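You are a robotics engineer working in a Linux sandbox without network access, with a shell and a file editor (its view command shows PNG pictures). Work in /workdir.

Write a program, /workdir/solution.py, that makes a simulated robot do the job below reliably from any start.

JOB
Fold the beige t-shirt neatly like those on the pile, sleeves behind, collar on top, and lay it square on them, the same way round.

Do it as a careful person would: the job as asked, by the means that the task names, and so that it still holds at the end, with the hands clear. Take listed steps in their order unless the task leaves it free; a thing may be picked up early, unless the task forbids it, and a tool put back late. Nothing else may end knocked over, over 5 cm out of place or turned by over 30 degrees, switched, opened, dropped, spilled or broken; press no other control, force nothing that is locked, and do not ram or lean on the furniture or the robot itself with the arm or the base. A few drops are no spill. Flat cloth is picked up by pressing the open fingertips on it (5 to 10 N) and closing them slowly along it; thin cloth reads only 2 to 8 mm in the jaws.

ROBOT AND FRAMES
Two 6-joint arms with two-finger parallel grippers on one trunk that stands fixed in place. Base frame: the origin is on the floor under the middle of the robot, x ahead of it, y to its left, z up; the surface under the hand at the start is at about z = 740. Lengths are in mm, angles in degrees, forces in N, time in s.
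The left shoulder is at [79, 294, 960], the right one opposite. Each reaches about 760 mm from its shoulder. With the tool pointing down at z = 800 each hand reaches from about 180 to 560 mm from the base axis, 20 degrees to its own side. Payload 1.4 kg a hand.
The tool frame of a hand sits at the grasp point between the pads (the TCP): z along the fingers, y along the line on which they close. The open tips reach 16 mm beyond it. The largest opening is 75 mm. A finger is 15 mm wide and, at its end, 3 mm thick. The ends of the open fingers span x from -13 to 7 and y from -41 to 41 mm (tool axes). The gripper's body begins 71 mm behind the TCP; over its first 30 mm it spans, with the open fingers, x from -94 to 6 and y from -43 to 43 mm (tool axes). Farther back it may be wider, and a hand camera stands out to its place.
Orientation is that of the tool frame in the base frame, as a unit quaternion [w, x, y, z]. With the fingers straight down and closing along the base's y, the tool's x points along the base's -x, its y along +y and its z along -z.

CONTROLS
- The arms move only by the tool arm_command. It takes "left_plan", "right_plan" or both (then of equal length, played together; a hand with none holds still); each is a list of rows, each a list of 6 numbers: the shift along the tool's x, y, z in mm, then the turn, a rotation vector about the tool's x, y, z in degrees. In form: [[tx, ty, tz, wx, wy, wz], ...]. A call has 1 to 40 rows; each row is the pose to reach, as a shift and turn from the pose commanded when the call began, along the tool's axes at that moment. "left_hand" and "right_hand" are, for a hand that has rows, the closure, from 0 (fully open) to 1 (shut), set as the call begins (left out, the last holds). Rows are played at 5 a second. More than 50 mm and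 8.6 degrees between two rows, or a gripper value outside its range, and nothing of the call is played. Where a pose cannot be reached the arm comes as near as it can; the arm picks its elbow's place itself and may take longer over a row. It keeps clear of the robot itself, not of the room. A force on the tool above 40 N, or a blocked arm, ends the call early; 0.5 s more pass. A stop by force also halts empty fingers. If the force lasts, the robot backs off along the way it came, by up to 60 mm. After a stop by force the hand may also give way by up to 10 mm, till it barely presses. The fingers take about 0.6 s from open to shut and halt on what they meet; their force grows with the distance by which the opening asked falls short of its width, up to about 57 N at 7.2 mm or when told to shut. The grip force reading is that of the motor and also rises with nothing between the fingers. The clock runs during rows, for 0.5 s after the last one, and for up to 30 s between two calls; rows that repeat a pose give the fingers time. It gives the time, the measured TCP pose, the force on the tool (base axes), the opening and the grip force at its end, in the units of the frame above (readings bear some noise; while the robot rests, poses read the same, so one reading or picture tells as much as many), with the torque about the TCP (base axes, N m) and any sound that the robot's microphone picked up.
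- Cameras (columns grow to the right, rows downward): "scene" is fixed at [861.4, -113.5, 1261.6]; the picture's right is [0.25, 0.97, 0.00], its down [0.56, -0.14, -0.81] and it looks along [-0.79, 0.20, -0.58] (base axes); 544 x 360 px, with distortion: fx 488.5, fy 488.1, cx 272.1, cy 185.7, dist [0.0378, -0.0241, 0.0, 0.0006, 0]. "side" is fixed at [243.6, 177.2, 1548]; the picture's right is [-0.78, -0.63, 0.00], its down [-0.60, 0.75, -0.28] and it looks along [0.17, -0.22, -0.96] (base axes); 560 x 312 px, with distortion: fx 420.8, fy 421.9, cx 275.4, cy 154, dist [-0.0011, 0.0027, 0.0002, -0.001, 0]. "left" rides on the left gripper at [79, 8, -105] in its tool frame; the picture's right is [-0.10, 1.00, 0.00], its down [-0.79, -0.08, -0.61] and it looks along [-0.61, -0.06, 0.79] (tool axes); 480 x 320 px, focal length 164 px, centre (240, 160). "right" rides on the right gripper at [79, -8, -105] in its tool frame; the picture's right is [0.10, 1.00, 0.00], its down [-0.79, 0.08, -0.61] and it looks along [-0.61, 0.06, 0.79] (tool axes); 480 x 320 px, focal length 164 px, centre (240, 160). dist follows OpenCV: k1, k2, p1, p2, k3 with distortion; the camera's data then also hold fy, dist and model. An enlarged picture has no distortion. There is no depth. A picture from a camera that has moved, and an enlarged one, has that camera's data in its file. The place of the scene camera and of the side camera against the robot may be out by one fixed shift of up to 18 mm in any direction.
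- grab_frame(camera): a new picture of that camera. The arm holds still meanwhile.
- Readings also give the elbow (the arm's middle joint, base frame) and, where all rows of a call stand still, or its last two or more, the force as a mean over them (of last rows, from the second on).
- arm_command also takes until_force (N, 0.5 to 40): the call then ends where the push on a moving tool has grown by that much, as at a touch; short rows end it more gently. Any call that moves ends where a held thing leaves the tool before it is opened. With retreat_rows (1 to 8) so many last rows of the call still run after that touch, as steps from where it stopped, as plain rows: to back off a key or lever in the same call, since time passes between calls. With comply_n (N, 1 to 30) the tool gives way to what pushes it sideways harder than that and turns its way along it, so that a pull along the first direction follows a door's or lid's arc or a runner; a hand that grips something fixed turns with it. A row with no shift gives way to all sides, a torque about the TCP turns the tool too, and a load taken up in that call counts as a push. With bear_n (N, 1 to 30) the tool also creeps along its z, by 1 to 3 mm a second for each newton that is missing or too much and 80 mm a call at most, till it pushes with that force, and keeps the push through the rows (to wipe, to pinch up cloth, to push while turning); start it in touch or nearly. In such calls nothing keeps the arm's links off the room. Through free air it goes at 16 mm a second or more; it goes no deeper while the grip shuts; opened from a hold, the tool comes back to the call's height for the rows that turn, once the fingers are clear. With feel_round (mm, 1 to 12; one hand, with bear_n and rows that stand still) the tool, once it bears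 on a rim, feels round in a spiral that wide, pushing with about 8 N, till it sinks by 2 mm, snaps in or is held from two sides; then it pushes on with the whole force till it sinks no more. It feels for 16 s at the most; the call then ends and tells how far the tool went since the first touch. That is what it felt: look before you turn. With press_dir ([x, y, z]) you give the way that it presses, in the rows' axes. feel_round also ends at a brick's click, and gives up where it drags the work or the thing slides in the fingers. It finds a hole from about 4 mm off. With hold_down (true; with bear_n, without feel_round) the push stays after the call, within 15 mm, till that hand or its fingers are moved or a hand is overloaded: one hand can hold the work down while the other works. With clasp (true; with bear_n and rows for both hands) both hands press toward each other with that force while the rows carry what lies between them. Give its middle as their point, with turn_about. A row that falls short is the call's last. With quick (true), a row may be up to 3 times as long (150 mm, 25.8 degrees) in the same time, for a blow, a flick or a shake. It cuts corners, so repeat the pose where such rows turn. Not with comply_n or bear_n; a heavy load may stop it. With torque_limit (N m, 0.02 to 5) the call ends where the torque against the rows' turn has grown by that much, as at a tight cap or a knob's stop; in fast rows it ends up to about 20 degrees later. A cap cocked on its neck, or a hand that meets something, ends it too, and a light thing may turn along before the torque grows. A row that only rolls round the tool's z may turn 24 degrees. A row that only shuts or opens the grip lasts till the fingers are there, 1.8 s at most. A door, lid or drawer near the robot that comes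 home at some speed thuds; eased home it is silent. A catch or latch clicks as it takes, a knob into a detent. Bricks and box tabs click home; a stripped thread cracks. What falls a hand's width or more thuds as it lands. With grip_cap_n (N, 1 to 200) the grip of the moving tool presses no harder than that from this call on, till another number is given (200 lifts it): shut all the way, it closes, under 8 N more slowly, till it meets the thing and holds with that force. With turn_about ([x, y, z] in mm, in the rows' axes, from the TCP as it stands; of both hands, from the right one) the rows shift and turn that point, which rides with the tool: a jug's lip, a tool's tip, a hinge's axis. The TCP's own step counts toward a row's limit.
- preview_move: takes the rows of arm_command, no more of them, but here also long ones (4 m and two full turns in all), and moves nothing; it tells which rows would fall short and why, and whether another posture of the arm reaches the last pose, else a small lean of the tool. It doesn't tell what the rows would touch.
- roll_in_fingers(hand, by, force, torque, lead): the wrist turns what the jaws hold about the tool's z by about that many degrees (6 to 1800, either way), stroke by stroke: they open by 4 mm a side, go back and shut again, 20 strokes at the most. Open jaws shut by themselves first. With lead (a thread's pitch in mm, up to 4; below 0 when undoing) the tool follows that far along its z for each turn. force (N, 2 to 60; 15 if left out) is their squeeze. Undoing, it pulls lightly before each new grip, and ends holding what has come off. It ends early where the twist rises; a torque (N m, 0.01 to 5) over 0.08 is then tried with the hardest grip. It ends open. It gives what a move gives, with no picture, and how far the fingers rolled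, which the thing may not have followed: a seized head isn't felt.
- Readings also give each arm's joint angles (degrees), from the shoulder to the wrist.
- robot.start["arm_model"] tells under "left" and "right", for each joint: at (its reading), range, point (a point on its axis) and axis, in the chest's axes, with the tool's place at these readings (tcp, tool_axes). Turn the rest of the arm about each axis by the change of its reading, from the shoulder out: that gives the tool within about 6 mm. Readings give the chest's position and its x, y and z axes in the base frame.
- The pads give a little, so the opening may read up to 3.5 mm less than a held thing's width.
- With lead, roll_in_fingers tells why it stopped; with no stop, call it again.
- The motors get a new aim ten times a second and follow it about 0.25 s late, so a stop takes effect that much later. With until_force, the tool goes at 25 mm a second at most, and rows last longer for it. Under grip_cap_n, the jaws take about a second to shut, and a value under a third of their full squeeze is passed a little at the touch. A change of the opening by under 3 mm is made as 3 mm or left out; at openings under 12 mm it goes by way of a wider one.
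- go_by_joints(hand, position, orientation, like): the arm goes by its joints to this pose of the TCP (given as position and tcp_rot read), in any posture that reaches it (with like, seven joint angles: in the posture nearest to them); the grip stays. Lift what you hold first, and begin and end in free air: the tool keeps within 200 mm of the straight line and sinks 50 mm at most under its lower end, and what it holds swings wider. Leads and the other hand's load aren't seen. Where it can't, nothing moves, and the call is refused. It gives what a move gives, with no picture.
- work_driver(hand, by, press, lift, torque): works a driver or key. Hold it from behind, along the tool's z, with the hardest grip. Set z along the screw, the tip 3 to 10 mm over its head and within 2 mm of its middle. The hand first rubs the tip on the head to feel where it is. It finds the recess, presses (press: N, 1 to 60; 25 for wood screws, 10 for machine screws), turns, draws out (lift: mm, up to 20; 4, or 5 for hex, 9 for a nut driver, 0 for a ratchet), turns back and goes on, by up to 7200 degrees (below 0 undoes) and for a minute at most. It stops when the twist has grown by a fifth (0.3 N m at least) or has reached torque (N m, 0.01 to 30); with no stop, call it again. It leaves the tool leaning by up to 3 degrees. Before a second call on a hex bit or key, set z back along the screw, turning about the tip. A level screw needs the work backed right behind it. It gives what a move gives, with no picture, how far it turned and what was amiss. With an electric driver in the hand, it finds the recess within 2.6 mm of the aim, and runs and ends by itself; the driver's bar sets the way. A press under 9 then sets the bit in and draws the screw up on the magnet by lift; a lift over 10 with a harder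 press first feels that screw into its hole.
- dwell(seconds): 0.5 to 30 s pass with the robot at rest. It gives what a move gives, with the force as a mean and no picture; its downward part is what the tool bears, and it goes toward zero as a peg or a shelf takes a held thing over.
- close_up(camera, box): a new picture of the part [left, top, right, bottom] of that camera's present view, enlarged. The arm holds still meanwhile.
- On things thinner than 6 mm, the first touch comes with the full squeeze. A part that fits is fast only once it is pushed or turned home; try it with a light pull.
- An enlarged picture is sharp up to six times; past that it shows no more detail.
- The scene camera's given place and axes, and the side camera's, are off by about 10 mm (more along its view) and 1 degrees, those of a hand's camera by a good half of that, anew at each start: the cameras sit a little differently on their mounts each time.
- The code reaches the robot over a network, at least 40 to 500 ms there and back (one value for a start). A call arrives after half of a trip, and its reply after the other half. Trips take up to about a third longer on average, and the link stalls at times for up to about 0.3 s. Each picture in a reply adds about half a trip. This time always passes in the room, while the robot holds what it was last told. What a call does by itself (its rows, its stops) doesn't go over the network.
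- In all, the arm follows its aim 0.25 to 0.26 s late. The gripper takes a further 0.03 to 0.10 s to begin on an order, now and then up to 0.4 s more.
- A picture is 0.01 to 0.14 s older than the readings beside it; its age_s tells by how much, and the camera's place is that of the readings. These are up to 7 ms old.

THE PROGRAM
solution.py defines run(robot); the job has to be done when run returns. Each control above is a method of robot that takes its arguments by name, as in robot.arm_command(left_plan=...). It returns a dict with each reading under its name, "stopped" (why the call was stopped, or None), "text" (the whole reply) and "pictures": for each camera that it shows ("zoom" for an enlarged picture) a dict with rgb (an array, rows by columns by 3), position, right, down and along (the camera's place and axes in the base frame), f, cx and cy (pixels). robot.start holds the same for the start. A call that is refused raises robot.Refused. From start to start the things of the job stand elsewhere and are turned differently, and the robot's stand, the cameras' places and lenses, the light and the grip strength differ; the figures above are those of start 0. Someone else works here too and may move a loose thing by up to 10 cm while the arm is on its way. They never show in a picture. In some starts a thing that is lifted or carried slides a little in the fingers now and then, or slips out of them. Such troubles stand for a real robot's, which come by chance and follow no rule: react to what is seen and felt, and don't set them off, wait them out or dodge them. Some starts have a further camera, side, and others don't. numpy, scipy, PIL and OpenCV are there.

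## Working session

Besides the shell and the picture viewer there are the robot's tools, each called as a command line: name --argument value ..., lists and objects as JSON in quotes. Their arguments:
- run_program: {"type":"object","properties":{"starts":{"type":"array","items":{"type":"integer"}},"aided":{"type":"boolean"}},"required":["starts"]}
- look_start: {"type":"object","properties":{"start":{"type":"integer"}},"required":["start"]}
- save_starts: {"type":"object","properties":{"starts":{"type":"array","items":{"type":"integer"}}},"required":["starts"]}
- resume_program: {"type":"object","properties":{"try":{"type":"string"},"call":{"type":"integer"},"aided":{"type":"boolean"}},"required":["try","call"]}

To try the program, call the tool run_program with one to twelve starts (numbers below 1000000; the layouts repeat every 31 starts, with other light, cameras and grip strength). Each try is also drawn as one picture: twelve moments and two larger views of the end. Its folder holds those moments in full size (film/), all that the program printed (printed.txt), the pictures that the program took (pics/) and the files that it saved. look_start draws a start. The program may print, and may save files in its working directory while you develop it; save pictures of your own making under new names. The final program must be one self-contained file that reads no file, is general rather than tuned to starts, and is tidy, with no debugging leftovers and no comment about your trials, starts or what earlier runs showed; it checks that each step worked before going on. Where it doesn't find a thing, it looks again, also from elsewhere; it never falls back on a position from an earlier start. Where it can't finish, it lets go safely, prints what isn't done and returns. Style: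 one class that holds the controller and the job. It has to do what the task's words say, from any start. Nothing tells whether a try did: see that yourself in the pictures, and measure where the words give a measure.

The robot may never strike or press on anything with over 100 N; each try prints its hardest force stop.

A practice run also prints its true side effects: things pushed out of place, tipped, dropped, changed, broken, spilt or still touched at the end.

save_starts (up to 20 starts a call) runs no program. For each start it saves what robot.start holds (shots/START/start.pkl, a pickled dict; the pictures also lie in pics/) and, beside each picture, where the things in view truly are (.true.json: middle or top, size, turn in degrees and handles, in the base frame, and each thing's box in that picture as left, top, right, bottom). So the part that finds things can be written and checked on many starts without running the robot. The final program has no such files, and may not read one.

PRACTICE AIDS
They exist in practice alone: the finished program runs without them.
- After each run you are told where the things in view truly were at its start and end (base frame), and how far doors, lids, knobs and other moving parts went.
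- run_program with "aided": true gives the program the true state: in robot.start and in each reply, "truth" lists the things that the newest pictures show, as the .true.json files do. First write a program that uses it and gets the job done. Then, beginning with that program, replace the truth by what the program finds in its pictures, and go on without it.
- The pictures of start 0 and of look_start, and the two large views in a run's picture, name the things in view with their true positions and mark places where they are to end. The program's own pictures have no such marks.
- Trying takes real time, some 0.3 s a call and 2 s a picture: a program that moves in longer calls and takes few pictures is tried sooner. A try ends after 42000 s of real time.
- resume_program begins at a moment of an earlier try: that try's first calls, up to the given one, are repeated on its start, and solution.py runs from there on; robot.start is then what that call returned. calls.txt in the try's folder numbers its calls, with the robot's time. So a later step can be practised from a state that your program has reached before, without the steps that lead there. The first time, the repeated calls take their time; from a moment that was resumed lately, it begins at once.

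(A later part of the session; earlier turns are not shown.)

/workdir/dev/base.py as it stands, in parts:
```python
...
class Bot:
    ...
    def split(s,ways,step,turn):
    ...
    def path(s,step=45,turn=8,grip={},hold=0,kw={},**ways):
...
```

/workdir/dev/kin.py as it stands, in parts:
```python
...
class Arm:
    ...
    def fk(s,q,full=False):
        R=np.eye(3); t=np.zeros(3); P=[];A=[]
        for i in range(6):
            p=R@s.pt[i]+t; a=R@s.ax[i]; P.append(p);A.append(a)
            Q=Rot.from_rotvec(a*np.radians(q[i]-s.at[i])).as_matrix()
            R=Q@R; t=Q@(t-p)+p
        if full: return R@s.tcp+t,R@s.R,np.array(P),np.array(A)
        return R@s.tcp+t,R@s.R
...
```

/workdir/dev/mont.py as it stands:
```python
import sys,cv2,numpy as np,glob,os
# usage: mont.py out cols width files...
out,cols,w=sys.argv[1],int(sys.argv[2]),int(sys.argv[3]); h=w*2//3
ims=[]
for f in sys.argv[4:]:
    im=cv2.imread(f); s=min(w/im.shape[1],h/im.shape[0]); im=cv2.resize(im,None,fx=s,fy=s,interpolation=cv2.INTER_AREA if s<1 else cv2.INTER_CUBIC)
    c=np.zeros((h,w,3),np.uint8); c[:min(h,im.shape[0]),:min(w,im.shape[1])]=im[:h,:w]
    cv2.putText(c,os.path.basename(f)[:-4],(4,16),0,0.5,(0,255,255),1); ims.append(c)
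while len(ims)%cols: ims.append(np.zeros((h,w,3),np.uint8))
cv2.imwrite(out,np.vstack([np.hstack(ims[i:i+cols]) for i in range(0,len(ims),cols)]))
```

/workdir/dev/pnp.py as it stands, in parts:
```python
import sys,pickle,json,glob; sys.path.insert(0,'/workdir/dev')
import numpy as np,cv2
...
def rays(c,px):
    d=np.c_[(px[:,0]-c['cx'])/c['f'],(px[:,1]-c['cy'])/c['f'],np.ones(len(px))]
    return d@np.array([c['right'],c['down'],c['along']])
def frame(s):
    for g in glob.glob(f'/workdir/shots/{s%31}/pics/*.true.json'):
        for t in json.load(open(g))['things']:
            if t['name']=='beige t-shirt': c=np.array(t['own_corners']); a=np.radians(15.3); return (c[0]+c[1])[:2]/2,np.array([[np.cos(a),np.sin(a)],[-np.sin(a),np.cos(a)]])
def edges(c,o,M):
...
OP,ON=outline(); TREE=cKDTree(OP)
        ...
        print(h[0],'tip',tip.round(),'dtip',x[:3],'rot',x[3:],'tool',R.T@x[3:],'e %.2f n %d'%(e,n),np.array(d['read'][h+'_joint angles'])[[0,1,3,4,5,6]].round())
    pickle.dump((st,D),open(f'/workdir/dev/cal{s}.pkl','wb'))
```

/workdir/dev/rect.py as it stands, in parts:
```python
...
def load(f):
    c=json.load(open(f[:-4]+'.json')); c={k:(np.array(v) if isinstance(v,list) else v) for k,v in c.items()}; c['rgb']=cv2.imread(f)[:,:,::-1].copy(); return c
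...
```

View /workdir/start0/pics/000_scene.png

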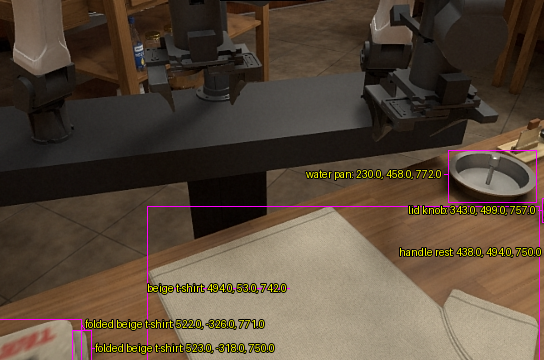

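```bash
cd /workdir && python3 dev/mont.py dev/a.png 4 400 $(ls runs/008_start9/pics/*_right.png | head -17 | tail -16) && python3 - <<'E'
import pickle,numpy as np
np.set_printoptions(precision=1,suppress=True,linewidth=200)
for s in (9,4,12,16):
    st,D=pickle.load(open(f'dev/cal{s}.pkl','rb'))
    print(s)
    for d in D[::2]:
        print(d['h'][0],d['cmd'][0].round(),d['x'],round(d['e'],2),d['n'])
print(st['arm_model']['right'])
print(D[0]['read'].keys())
E
```

```text
9
r [ 325. -143.  980.] [ 10.7 -15.8   5.8  -4.1   3.1   3.2] 0.21 680
r [508. -93. 940.] [ -3.7 -20.   -3.9  -5.6   3.7   1.3] 0.26 809
r [ 617. -187.  860.] [-20.5 -17.7  -5.9  -4.9   4.7   0. ] 0.39 558
r [524.  36. 920.] [-12.4 -19.1 -12.3  -8.    1.   -1.1] 0.41 663
r [331. -17. 940.] [ 10.7 -14.7   5.   -6.2   2.4   3.7] 0.18 795
r [ 275. -115.  840.] [ 10.5 -11.9   6.5  -6.7  -0.7   3.3] 0.18 729
r [ 433. -196.  980.] [ 4.1 -4.1  3.  -4.1  3.1  3.4] 0.31 505
r [318.  32. 940.] [ 15.7 -22.9   6.8  -6.    1.5   3.2] 0.2 704
l [261.  89. 980.] [ 3.9  4.  -0.3  1.1  1.4 -3. ] 0.25 666
l [444. 139. 940.] [-5.   2.4 -4.6  1.8  1.5 -2.7] 0.28 828
l [490. 276. 860.] [-10.1 -11.5  -5.4   1.6  -0.5  -2.1] 0.44 676
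l [524.  36. 920.] [ -9.9 -11.4  -9.2   4.6   0.3  -1.2] 0.39 647
l [331. -17. 940.] [ 4.9  2.3 -2.8  1.5  1.3 -2.8] 0.21 743
l [233.  39. 840.] [ 8.   6.3  7.1  4.1  1.1 -2.9] 0.23 662
l [327. 190. 980.] [ 2.2  2.3 -1.9  1.7  1.9 -3. ] 0.31 561
l [345. -65. 940.] [ 1.9  8.3 -1.4  1.4  1.1 -2.8] 0.23 705
4
r [ 325. -213.  980.] [ 3.  -8.7  1.9 -2.1  2.6  2.3] 0.21 642
r [ 508. -163.  940.] [-3.2 -7.3 -6.2 -2.7  2.9  1.5] 0.28 796
r [ 617. -258.  860.] [-14.4  -6.9 -18.2  -0.9   0.9   1.5] 0.25 539
r [524. -34. 920.] [-18.8  -6.9 -12.5  -5.   -0.3  -0.3] 0.37 636
r [331. -87. 940.] [ 1.4 -7.1  0.5 -4.   2.4  2.7] 0.21 734
r [ 275. -185.  840.] [  1.5  -9.1 -13.5  -3.   -1.    2.2] 0.2 740
r [ 432. -267.  980.] [ 5.3  0.6 -1.4 -1.9  3.1  2.5] 0.35 580
r [318. -39. 940.] [  7.1 -16.3   2.5  -3.6   1.9   2.4] 0.21 685
l [261.  18. 980.] [  9.5   2.6 -16.8   1.6  -1.4  -5.4] 0.25 661
l [445.  68. 940.] [  6.3  -8.5 -16.7   2.6  -1.3  -4.9] 0.29 761
l [490. 205. 860.] [  2.9  -8.  -25.4   2.8  -2.2  -4.7] 0.74 724
l [524. -34. 920.] [ -5.  -13.5 -14.6   7.   -3.7  -2.2] 0.27 579
l [331. -87. 940.] [  7.6   2.3 -17.8   2.7  -1.   -5.3] 0.23 723
l [233. -31. 840.] [  8.9 -13.5  -8.2   3.4  -1.2  -5.6] 0.21 341
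l [327. 119. 980.] [ 10.4  -9.5 -16.2   1.6  -0.7  -5.7] 0.34 629
l [ 345. -135.  940.] [ 10.    0.4 -17.4   2.4  -1.9  -4.9] 0.21 746
12
r [ 361. -107.  980.] [  6.8  -0.1 -11.5  -0.5   2.   -3.7] 0.3 744
r [544. -57. 940.] [  2.9   4.1 -23.1   1.    2.9  -3.5] 0.32 565
r [ 653. -152.  860.] [ -0.3   4.9 -19.9   2.3   0.7  -2.9] 0.27 395
r [560.  72. 920.] [ -6.1   0.6 -17.7   1.3  -0.4  -3.3] 0.27 559
r [367.  19. 940.] [  7.7  -1.5 -14.7  -1.4   1.8  -3.6] 0.2 814
r [311. -79. 840.] [-3.4 -4.  -7.7 -2.5  0.9 -4. ] 0.21 748
r [ 468. -161.  980.] [ -3.9   1.1 -17.1   0.1   1.7  -3.5] 0.36 622
r [354.  67. 940.] [  7.7  -3.8 -13.9  -0.9   2.   -3.6] 0.21 666
l [297. 124. 980.] [ 2.7  8.8 -2.7  2.4  2.8 -3.7] 0.23 691
l [481. 174. 940.] [-4.4  4.7 -6.5  2.4  3.3 -3.2] 0.31 811
l [526. 311. 860.] [ 13.    8.4 -71.1  -7.4  12.9   7. ] 2.78 765
l [560.  72. 920.] [-13.4  -7.4 -16.2   6.    2.2  -1.6] 0.38 667
l [367.  19. 940.] [ 2.2  8.3 -6.1  3.4  3.1 -3.4] 0.24 770
l [269.  75. 840.] [ 9.3 15.5  5.2  5.4  2.1 -3.5] 0.26 722
l [363. 225. 980.] [ 3.2  4.3 -2.9  1.9  3.3 -3.6] 0.31 538
l [381. -29. 940.] [-0.9 16.1 -6.1  3.3  2.3 -3.5] 0.21 692
16
r [396. -72. 980.] [ 6.   3.4 -3.3  1.8  0.6 -5.1] 0.28 721
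r [579. -22. 940.] [-32.1  14.    5.7   0.5  -1.2  -6.9] 0.25 506
r [ 688. -117.  860.] [-10.8   3.8   2.8   3.3  -0.2  -4.5] 0.31 376
r [595. 107. 920.] [  1.9  -0.4 -12.3   4.9  -0.2  -1.7] 0.21 464
r [402.  54. 940.] [ 2.8  2.  -5.4  1.7  0.7 -4.7] 0.19 747
r [346. -44. 840.] [-3.2  5.9 -1.1 -0.5  0.1 -5.5] 0.18 727
r [ 503. -126.  980.] [-1.7  5.5 -7.2  2.   0.3 -4.7] 0.34 656
r [389. 102. 940.] [ 6.5 -0.5 -2.7  2.2  1.9 -4.5] 0.22 672
l [332. 159. 980.] [10.5  4.9 -1.5 -0.8  0.5 -1.4] 0.22 680
l [516. 209. 940.] [ 6.1 -4.8 -4.4 -1.1  0.4 -1.3] 0.32 736
l [561. 346. 860.] [ 0.1 -9.8 -3.2  0.8 -2.1 -0.3] 0.33 543
l [595. 107. 920.] [-7.  -3.1 -3.8  1.7 -2.6 -1.4] 0.31 595
l [402.  54. 940.] [12.8  5.3 -2.1  0.7  0.7 -1.3] 0.2 736
l [304. 110. 840.] [ 4.7 -7.9  6.2  1.4  1.5 -1.5] 0.25 538
l [398. 260. 980.] [ 8.6 -8.2 -4.2 -1.7  0.8 -1.5] 0.3 606
l [416.   6. 940.] [10.1  7.9 -0.4  0.   0.7 -1.3] 0.2 635
{'at': [35.01, 22.35, 0.0, 83.68, 73.25, 90.49, 34.54], 'range': [[-148.0, 173.0], [-88.0, 118.0], [0.0, 0.0], [2.0, 175.0], [-88.0, 88.0], [2.0, 178.0], [-118.0, 118.0]], 'point': [[60.0, -300.0, -40.9], [76.4, -288.5, 0.0], [76.4, -288.5, 0.0], [158.6, -230.9, 244.2], [365.0, -86.3, 234.2], [398.2, -63.2, 160.7], [366.3, -85.8, 124.9]], 'axis': [[0.0, 0.0, 1.0], [-0.5737, 0.8191, 0.0], [0.0, 0.0, 0.0], [-0.5737, 0.8191, 0.0], [-0.5737, 0.8191, 0.0], [-0.819, -0.5736, -0.0125], [0.0151, 0.0001, -0.9999]], 'slides': [False, False, False, False, False, False, False], 'tcp': [324.3, -86.1, -6.8], 'tool_axes': [[-0.9999, -0.0081, -0.0151], [-0.0081, 1.0, 0.0], [0.0151, 0.0001, -0.9999]]}
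dict_keys(['stopped', 'text', 't', 'left_position', 'left_tcp_rot', 'left_ft_force', 'left_wrist_torque', 'left_grip_width', 'left_gripper_force', 'left_joint angles', 'left_elbow', 'right_position', 'right_tcp_rot', 'right_ft_force', 'right_wrist_torque', 'right_grip_width', 'right_gripper_force', 'right_joint angles', 'right_elbow', "right joints allow a turn about the tool's z of", 'chest position', 'chest axes'])
```

```bash
cd /workdir && cat > dev/jfit.py <<'E'
import sys,pickle; sys.path.insert(0,'/workdir/dev')
import numpy as np
from scipy.optimize import least_squares
from scipy.spatial.transform import Rotation as Rot
from kin import Arm
from pnp import *
K=[0,1,3,4,5,6]
def grav(P,A,x):
    # unit-ish gravity torques from point masses
    ms=[(0.5*(P[1]+P[2]),1.0,2),(0.5*(P[2]+P[3]),1.0,3),(P[4],0.5,4),(0.5*(P[5]+x),1.0,6)]
    t=np.zeros(6)
    for p,m,n in ms:
        for i in range(n): t[i]+=np.cross(p-P[i],[0,0,-9.81*m])@A[i]/1000
    return t
def model(arm,d,h,th,extra):
    q=np.array(d['read'][h+'_joint angles'])[K]
    x0,R0,P,A=arm.fk(q,True); t=grav(P,A,x0)
    dq=th[:6].copy()
    if 'g' in extra: dq[1:4]+=th[12:15]*t[1:4]
    if 's' in extra: dq+=th[15:21]*(q-arm.at)/57.3
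    if 'b' in extra: dq+=th[21:27]*d['sg']
    x1,R1=arm.fk(q+dq); Q=R1@R0.T
    c=d['pic']; tcp=np.array(d['read'][h+'_position'])
    pos=tcp+(x1-x0)+Q@(c['position']-tcp)+R1@th[6:9]
    Qc=R1@Rot.from_rotvec(np.radians(th[9:12])).as_matrix()@R0.T
    if 'o' in extra: pos=pos+th[27:30]
    return pos,Qc,x1-x0,Q
for s in map(int,sys.argv[2:]):
    st,D=pickle.load(open(f'/workdir/dev/cal{s}.pkl','rb')); o,M=frame(s)
    for h in('right','left'):
        arm=Arm(st['arm_model'][h],np.array(st['chest position'])); E=[d for d in D if d['h']==h]
        prev=None
        for d in E:
            q=np.array(d['read'][h+'_joint angles'])[K]; d['sg']=np.zeros(6) if prev is None else np.sign(q-prev); prev=q
        E=[d for d in E if d['e']<0.6]
        for d in E:
            px,_=edges(d['pic'],o,M); d['d0']=rays(d['pic'],px[::3])
        def res(th,ex,sep=False):
            out=[]
            for d in E:
                p,Q,_,_=model(arm,d,h,th,ex); dd=d['d0']@Q.T
                t=(742-p[2])/np.minimum(dd[:,2],-1e-3); uv=(p[:2]+dd[:,:2]*t[:,None]-o)@M.T
                Dd,i=TREE.query(uv); e=((uv-OP[i])*ON[i]).sum(1); e=np.where(Dd>4,np.sign(e)*Dd,e)
                n=np.linalg.norm(dd,axis=1); out.append(e/(t*n)*164*np.sqrt(-dd[:,2]/n))
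            if sep: return out
            return np.r_[np.concatenate(out),th[:6]/3,th[6:9]/3,th[9:12]/.5,th[12:]/3]
        for ex in sys.argv[1].split(','):
            th=np.zeros(30)
            for sc in (5,1.5): th=least_squares(res,th,args=(ex,),loss='cauchy',f_scale=sc,max_nfev=15).x
            np.set_printoptions(precision=2)
            print(s,h,ex,'dq',th[:6],'cam',th[6:12],*[th[a:b] for k,a,b in(('g',12,15),('s',15,21),('b',21,27),('o',27,30)) if k in ex])
            print('     ',np.array([np.median(np.abs(e)) for e in res(th,ex,True)]))
E
time python3 dev/jfit.py n,g,gs,gb 9 12
```

```text
9 right n dq [-0.07  5.23 -4.88  5.45  3.96 -2.33] cam [ -2.82  -2.35 -19.51  -0.5   -0.14  -0.04]
      [1.03 0.46 0.48 1.43 0.93 1.65 6.16 0.99 0.98 2.52 1.06 3.09 2.27 1.92 0.66]
9 right g dq [-0.55  7.9  -0.69  8.66  2.98 -3.17] cam [ 2.65  0.51 -8.95  0.36 -1.16 -0.14] [-0.05 -1.9   2.36]
      [0.56 0.46 0.65 1.15 0.98 1.34 0.86 0.44 1.58 2.7  1.12 1.81 1.38 1.82 0.7 ]
9 right gs dq [-0.73 11.32 -1.97  5.19  2.99 -3.96] cam [  1.07  -0.47 -18.25  -0.03  -0.67  -0.06] [-0.68 -0.83  0.85] [-2.23  3.07 -1.39 -0.71 -0.74 -0.88]
      [0.21 0.45 0.43 0.76 1.53 1.44 0.71 0.48 1.01 1.35 0.33 1.51 1.34 0.72 0.34]
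9 right gb dq [-0.4   7.78 -0.7   6.05  3.31 -2.75] cam [  1.27  -1.39 -18.7    0.07  -0.46  -0.14] [-0.09 -1.29  1.68] [-0.37 -0.37 -0.25 -0.16 -0.22 -0.1 ]
      [0.67 0.47 0.51 0.69 1.76 0.61 0.59 0.86 0.8  1.2  0.36 1.93 1.72 0.99 0.55]
9 left n dq [-0.09  1.75 -0.65  1.11  0.9  -2.36] cam [ -3.36  -7.67 -11.11  -0.28   0.84   0.21]
      [0.51 0.43 0.5  1.66 2.89 1.13 0.93 1.21 0.82 1.17 1.44 0.56 0.68 0.79 0.78 0.55]
9 left g dq [ 0.22  1.2   0.05  1.66  1.17 -1.97] cam [-3.36 -6.64 -4.32 -0.01  0.78  0.19] [-0.   -0.23  1.25]
      [0.42 0.47 0.72 1.31 2.33 1.3  0.7  1.04 0.61 1.61 2.38 0.67 0.67 0.64 0.82 0.44]
9 left gs dq [ 0.53 -4.01  2.43  2.36  0.88 -2.68] cam [-0.05 -1.69 -1.25  0.35  0.65  0.03] [ 0.88 -1.02  0.9 ] [-2.08 -7.01 -0.44 -0.68 -0.68 -0.68]
      [0.32 0.54 0.39 0.41 1.19 1.39 0.6  0.54 0.36 0.58 0.74 0.49 0.48 0.52 0.48 0.27]
9 left gb dq [ 0.33  2.18 -0.92  1.81  1.19 -1.65] cam [-1.25 -4.37 -5.21  0.02  0.6   0.32] [-0.04 -0.16  0.97] [-0.29  0.07  0.08  0.03 -0.16  0.26]
      [0.56 0.72 0.67 0.94 1.42 1.28 0.73 0.82 0.73 1.39 1.42 0.54 0.74 0.72 0.58 0.62]
12 right n dq [-0.33  1.47 -1.09  1.65  0.16  3.47] cam [-5.04 -0.37  7.43 -0.23  0.06  0.08]
      [0.73 0.27 0.61 1.14 1.44 1.52 0.76 1.04 0.56 0.83 1.63 0.61 0.66 0.61 0.95 0.45]
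12 right g dq [-0.38  1.17  0.67  1.78  0.12  3.46] cam [-4.47  0.01  9.76 -0.24 -0.08  0.08] [ 0.03 -0.41  0.67]
      [0.48 0.25 0.68 0.89 1.45 1.47 0.72 0.88 0.51 0.98 1.52 0.76 0.69 0.6  1.05 0.44]
12 right gs dq [-0.56 -1.13  1.21  1.37 -0.04  3.35] cam [-3.34  1.08  7.01 -0.13 -0.08 -0.07] [ 0.4  -0.5  -0.17] [-1.8  -3.16 -0.57 -0.65  0.14 -0.32]
      [0.49 0.37 0.46 0.46 0.65 0.64 0.75 0.67 0.36 0.51 0.75 0.39 0.56 0.57 0.49 0.37]
12 right gb dq [-0.33  1.48 -1.01  2.11  0.12  3.76] cam [-3.14  1.21 12.49 -0.02 -0.03 -0.08] [-0.01 -0.17  0.66] [-0.23 -0.08  0.04 -0.13 -0.17  0.08]
      [0.64 0.33 0.45 0.57 0.47 1.26 0.65 0.52 0.57 0.28 1.24 0.32 0.54 0.47 0.55 0.23]
12 left n dq [ 0.17  2.53 -1.18  2.77  1.2  -2.87] cam [ -7.71  -3.16 -11.04  -0.36   0.66   0.26]
      [0.97 0.37 0.45 1.13 3.41 2.25 1.25 1.07 3.23 5.98 0.51 0.92 0.98 0.91 0.62]
12 left g dq [ 0.53  2.84 -0.37  4.19  1.49 -2.25] cam [-5.77 -2.09 -2.03 -0.13  0.39  0.37] [-0.02 -0.54  1.69]
      [0.51 0.35 0.58 1.12 2.54 1.83 1.18 0.75 3.5  6.35 0.6  0.77 0.88 1.11 0.49]
12 left gs dq [ 0.39 -0.62  1.32  4.86  1.06 -3.42] cam [ 0.17  0.86  0.2   0.11  0.19 -0.04] [ 0.61 -1.2   0.03] [-3.26 -5.96 -1.45 -2.24 -1.94 -0.8 ]
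      [0.36 0.88 0.6  0.42 1.88 1.04 0.57 0.51 0.91 1.26 0.42 0.55 0.67 0.51 0.6 ]
12 left gb dq [ 0.65  6.   -2.34  4.35  1.75 -2.49] cam [-1.13  5.75 -7.23  0.79  0.13 -0.03] [-0.14 -0.49  1.34] [-0.35 -0.21 -0.14  0.   -0.22  0.22]
      [0.63 0.64 0.56 0.95 4.1  1.26 0.9  0.87 1.29 3.76 0.47 0.79 0.68 0.52 0.42]
real	1m44.535s
user	2m15.993s
sys	0m0.448s
```

```bash
cd /workdir && python3 - <<'E'
import pickle,numpy as np,cv2
ims=[]
for s in (9,4,12,16):
    st,D=pickle.load(open(f'dev/cal{s}.pkl','rb'))
    for d in (D[0],D[16]):
        ims.append(cv2.resize(d['pic']['rgb'][150:320,130:350,::-1],None,fx=2,fy=2,interpolation=cv2.INTER_CUBIC))
cv2.imwrite('dev/b.png',np.vstack([np.hstack(ims[:4]),np.hstack(ims[4:])]))
E
```

```text
(no output)
```

View /workdir/dev/a.png

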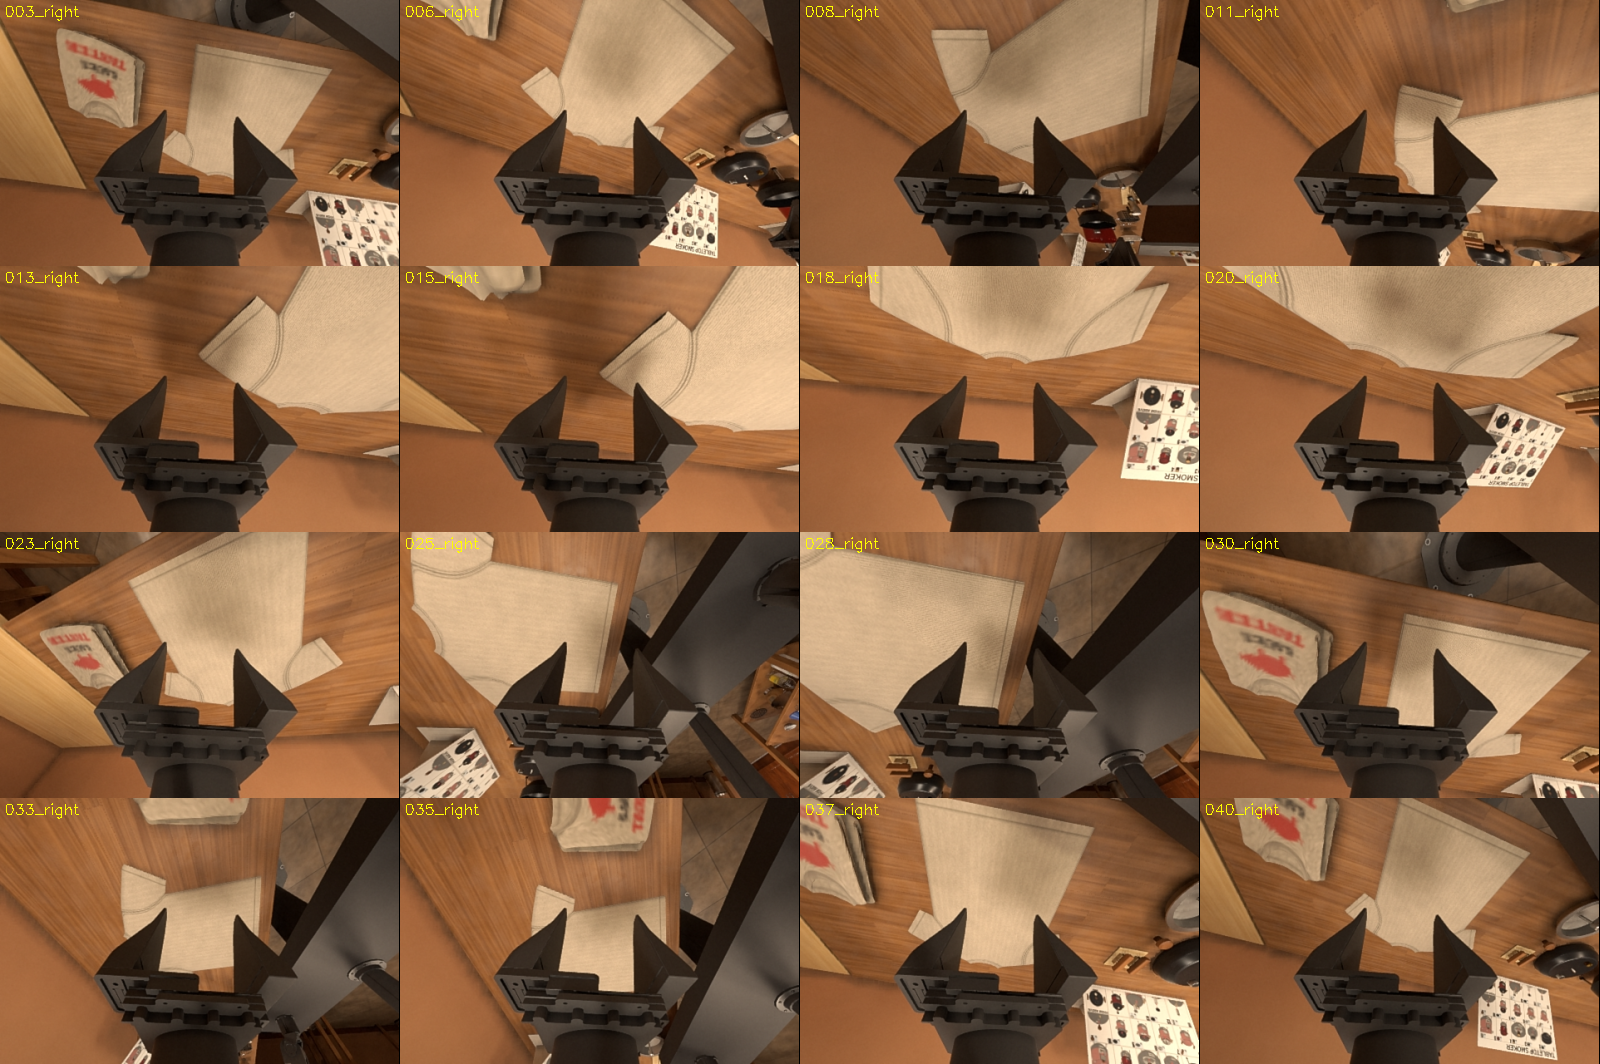

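View /workdir/dev/b.png

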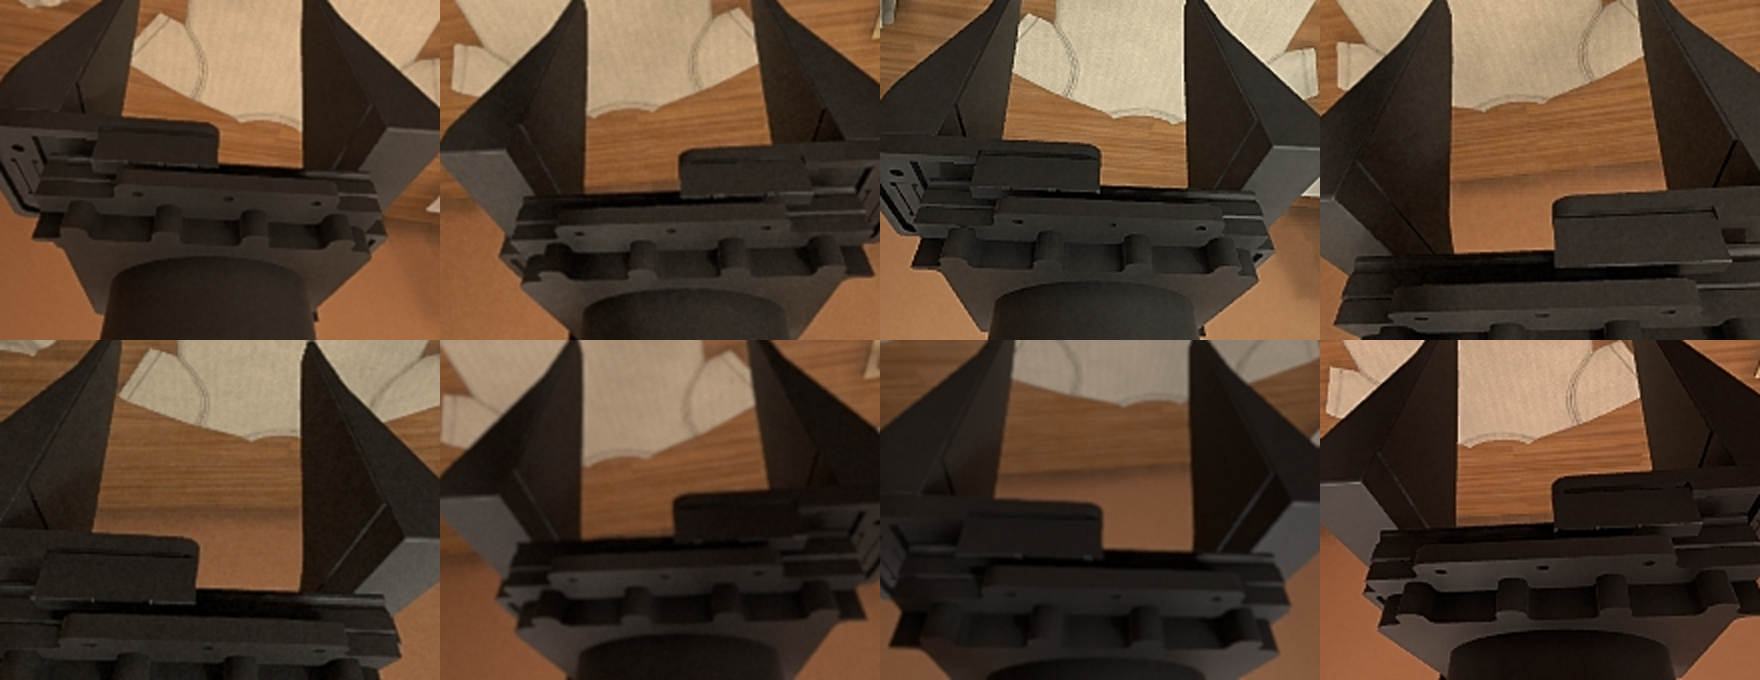

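```bash
cd /workdir && python3 - <<'E'
import pickle,numpy as np,cv2
ims=[]
for s in (9,4,12,16):
    st,D=pickle.load(open(f'dev/cal{s}.pkl','rb'))
    for d in (D[8],D[24]):
        ims.append(cv2.resize(d['pic']['rgb'][115:185,175:305,::-1],None,fx=3.5,fy=3.5,interpolation=cv2.INTER_CUBIC))
cv2.imwrite('dev/b.png',np.vstack([np.hstack(ims[:4]),np.hstack(ims[4:])]))
c=D[8]['pic']; print({k:v for k,v in c.items() if k!='rgb'})
E
ls runs/*/pics/*zoom* 2>/dev/null | head
```

```text
{'position': array([ 308. ,   51.6, 1036.1]), 'right': array([0.1332, 0.9811, 0.1404]), 'down': array([ 0.6874, -0.1935,  0.7001]), 'along': array([ 0.714 ,  0.0033, -0.7002]), 'f': 164.1, 'cx': 240.0, 'cy': 160.0, 'age_s': 0.094}
runs/004_start0/pics/004_zoom.json
runs/004_start0/pics/004_zoom.png
```

View /workdir/dev/b.png

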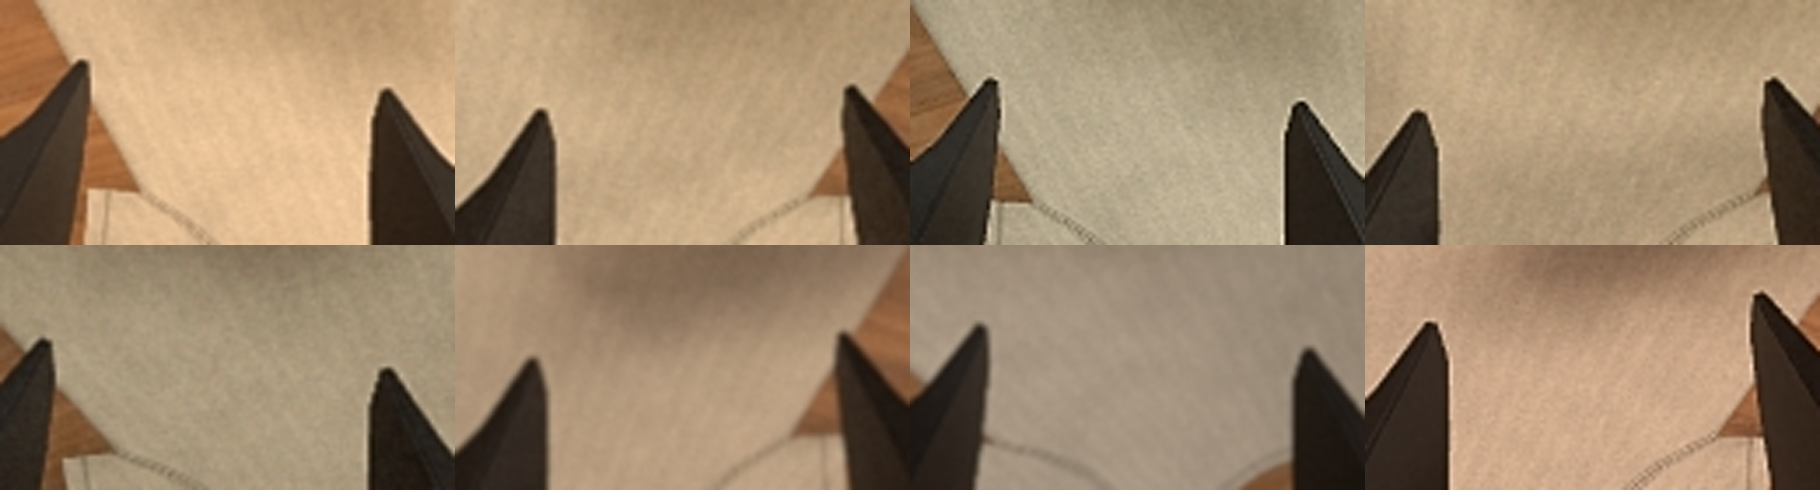

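```bash
cd /workdir && cat > dev/apex.py <<'E'
import sys,pickle; sys.path.insert(0,'/workdir/dev')
import numpy as np,cv2
from scipy.spatial.transform import Rotation as Rot
def apex(rgb):
    k=4; x0,y0,x1,y1=150,105,330,185
    g=cv2.resize(rgb[y0:y1,x0:x1,0].astype(np.float32),None,fx=k,fy=k,interpolation=cv2.INTER_CUBIC)
    lo=np.percentile(g,5); out=[]
    for half in (slice(0,90*k),slice(90*k,None)):
        s=g[:,half]; thr=lo+0.4*(np.percentile(s,60)-lo)
        for it in range(2):
            n,lab=cv2.connectedComponents((s<thr).astype(np.uint8)); row=lab[-1]; i=np.bincount(row[row>0]).argmax()
            y,x=np.nonzero(lab==i); top=y<y.min()+2*k; p=np.array([x[top].mean(),y[top].mean()])
            bg=s[max(0,y.min()-4*k):max(1,y.min()-2*k),max(0,int(p[0])-4*k):int(p[0])+4*k]; thr=(lo+np.median(bg))/2
        out.append((p+.5+[half.start,0])/k+[x0,y0])
    return np.array(out)
def toolcam(c,r,h):
    q=r[h+'_tcp_rot']; R=Rot.from_quat(list(q[1:])+list(q[:1])).as_matrix()
    return R.T@(c['position']-np.array(r[h+'_position'])),np.array([c['right'],c['down'],c['along']])@R
if __name__=='__main__':
    np.set_printoptions(precision=1,suppress=True,linewidth=200); A={'left':[],'right':[]}
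    for s in range(31):
        st=pickle.load(open(f'/workdir/shots/{s}/start.pkl','rb'))
        for h in A:
            c=st['pictures'][h]
            try: a=apex(c['rgb'])
            except Exception as e: print(s,h,'fail'); continue
            p,M=toolcam(c,st,h); d=np.c_[(a-[c['cx'],c['cy']])/c['f'],[1,1]]@M
            t=(15-p[2])/d[:,2]; P=p+d*t[:,None]
            A[h].append(np.r_[a.ravel(),np.linalg.norm(a[0]-a[1]),c['f'],P[:,:2].ravel(),p])
    for h in A:
        a=np.array(A[h]); print(h); print(a[:12]); print('med',np.median(a,0),'\nstd',a.std(0))
E
python3 dev/apex.py
```

```text
left
[[ 189.8  142.5  287.3  134.7   97.8  164.1   11.2  -41.8   10.8   39.8   80.1    7.5 -104.1]
 [ 187.9  149.1  278.4  141.7   90.8  164.1    3.7  -44.7    3.4   33.8   79.3    8.5 -104.3]
 [ 200.8  149.7  296.3  142.2   95.8  164.1    1.5  -34.2    1.3   48.3   78.5    7.9 -104.5]
 [ 202.2  147.4  292.1  139.7   90.2  164.1    3.7  -32.6    4.    44.3   78.5    7.6 -104.3]
 [ 190.3  147.8  291.8  138.5  102.   164.1    5.   -42.1    5.8   44.7   79.1    8.5 -104.2]
 [ 185.9  146.8  287.1  137.7  101.6  164.1    6.8  -46.9    7.4   39.6   79.7    7.6 -104.4]
 [ 185.   142.6  280.   134.6   95.4  164.1   11.1  -45.1   10.9   34.8   79.8    8.5 -104.2]
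 [ 201.3  150.6  292.   142.7   91.1  164.1    0.4  -34.7    0.9   43.9   78.6    7.3 -104.1]
 [ 197.3  149.2  286.1  140.9   89.2  164.1    3.8  -37.1    4.7   39.4   79.9    7.7 -104. ]
 [ 199.5  147.4  288.4  140.5   89.2  164.1    5.5  -35.6    5.    40.5   80.1    7.2 -104.3]
 [ 192.6  145.7  286.   137.4   93.7  164.1    6.7  -39.9    7.    39.5   79.1    8.1 -104.4]
 [ 190.6  149.5  284.5  141.5   94.3  164.1    2.5  -42.9    2.7   38.6   78.5    8.  -104.5]]
med [ 193.7  148.2  286.1  140.9   91.1  164.1    3.8  -39.9    4.2   39.4   79.2    7.7 -104.3] 
std [5.1 4.4 5.2 4.9 4.9 0.  4.9 4.1 4.9 4.3 0.6 0.5 0.2]
right
[[ 197.7  138.6  285.7  146.4   88.4  164.1    5.7  -36.1    5.5   39.4   78.9   -7.5 -104.6]
 [ 194.2  135.9  284.5  144.2   90.7  164.1    8.3  -39.4    7.6   37.1   79.3   -8.2 -104.5]
 [ 190.2  135.2  290.1  142.9  100.2  164.1    9.3  -42.3   10.    41.9   79.5   -8.  -104.7]
 [ 200.1  136.4  291.6  143.4   91.7  164.1    8.6  -34.3    9.5   43.3   79.6   -7.9 -104.7]
 [ 198.   138.7  286.7  145.2   89.   164.1    6.4  -36.4    7.4   39.2   79.3   -8.4 -104.5]
 [ 194.3  142.5  293.7  151.4   99.8  164.1    1.7  -39.3    1.    47.6   78.8   -7.8 -104.7]
 [ 151.1  138.9  289.5  150.2  138.8  164.1    2.3  -75.     2.2   43.4   79.1   -8.  -104.4]
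 [ 191.4  149.7  288.4  158.6   97.4  164.1   -5.   -42.1   -6.3   45.2   79.5   -7.6 -104.3]
 [ 197.1  140.7  289.4  148.4   92.6  164.1    3.9  -36.8    4.    42.8   78.9   -7.8 -104.4]
 [ 165.2  121.1  285.7  141.7  122.2  164.1   21.5  -59.9   12.5   37.4   80.5   -7.4 -103.3]
 [ 150.7  108.4  278.5  148.5  134.   164.1   28.6  -69.6    2.7   33.3   79.1   -8.1 -104.6]
 [ 178.5  145.2  286.2  152.4  107.9  164.1   -1.6  -52.9    0.1   41.4   79.4   -7.4 -104.7]]
med [ 190.2  136.9  286.7  146.4   99.8  164.1    6.8  -42.3    6.2   40.    79.1   -7.6 -104.6] 
std [15.4  8.5  4.3  4.6 15.5  0.   7.2 11.8  4.8  3.9  0.4  0.3  0.4]
```

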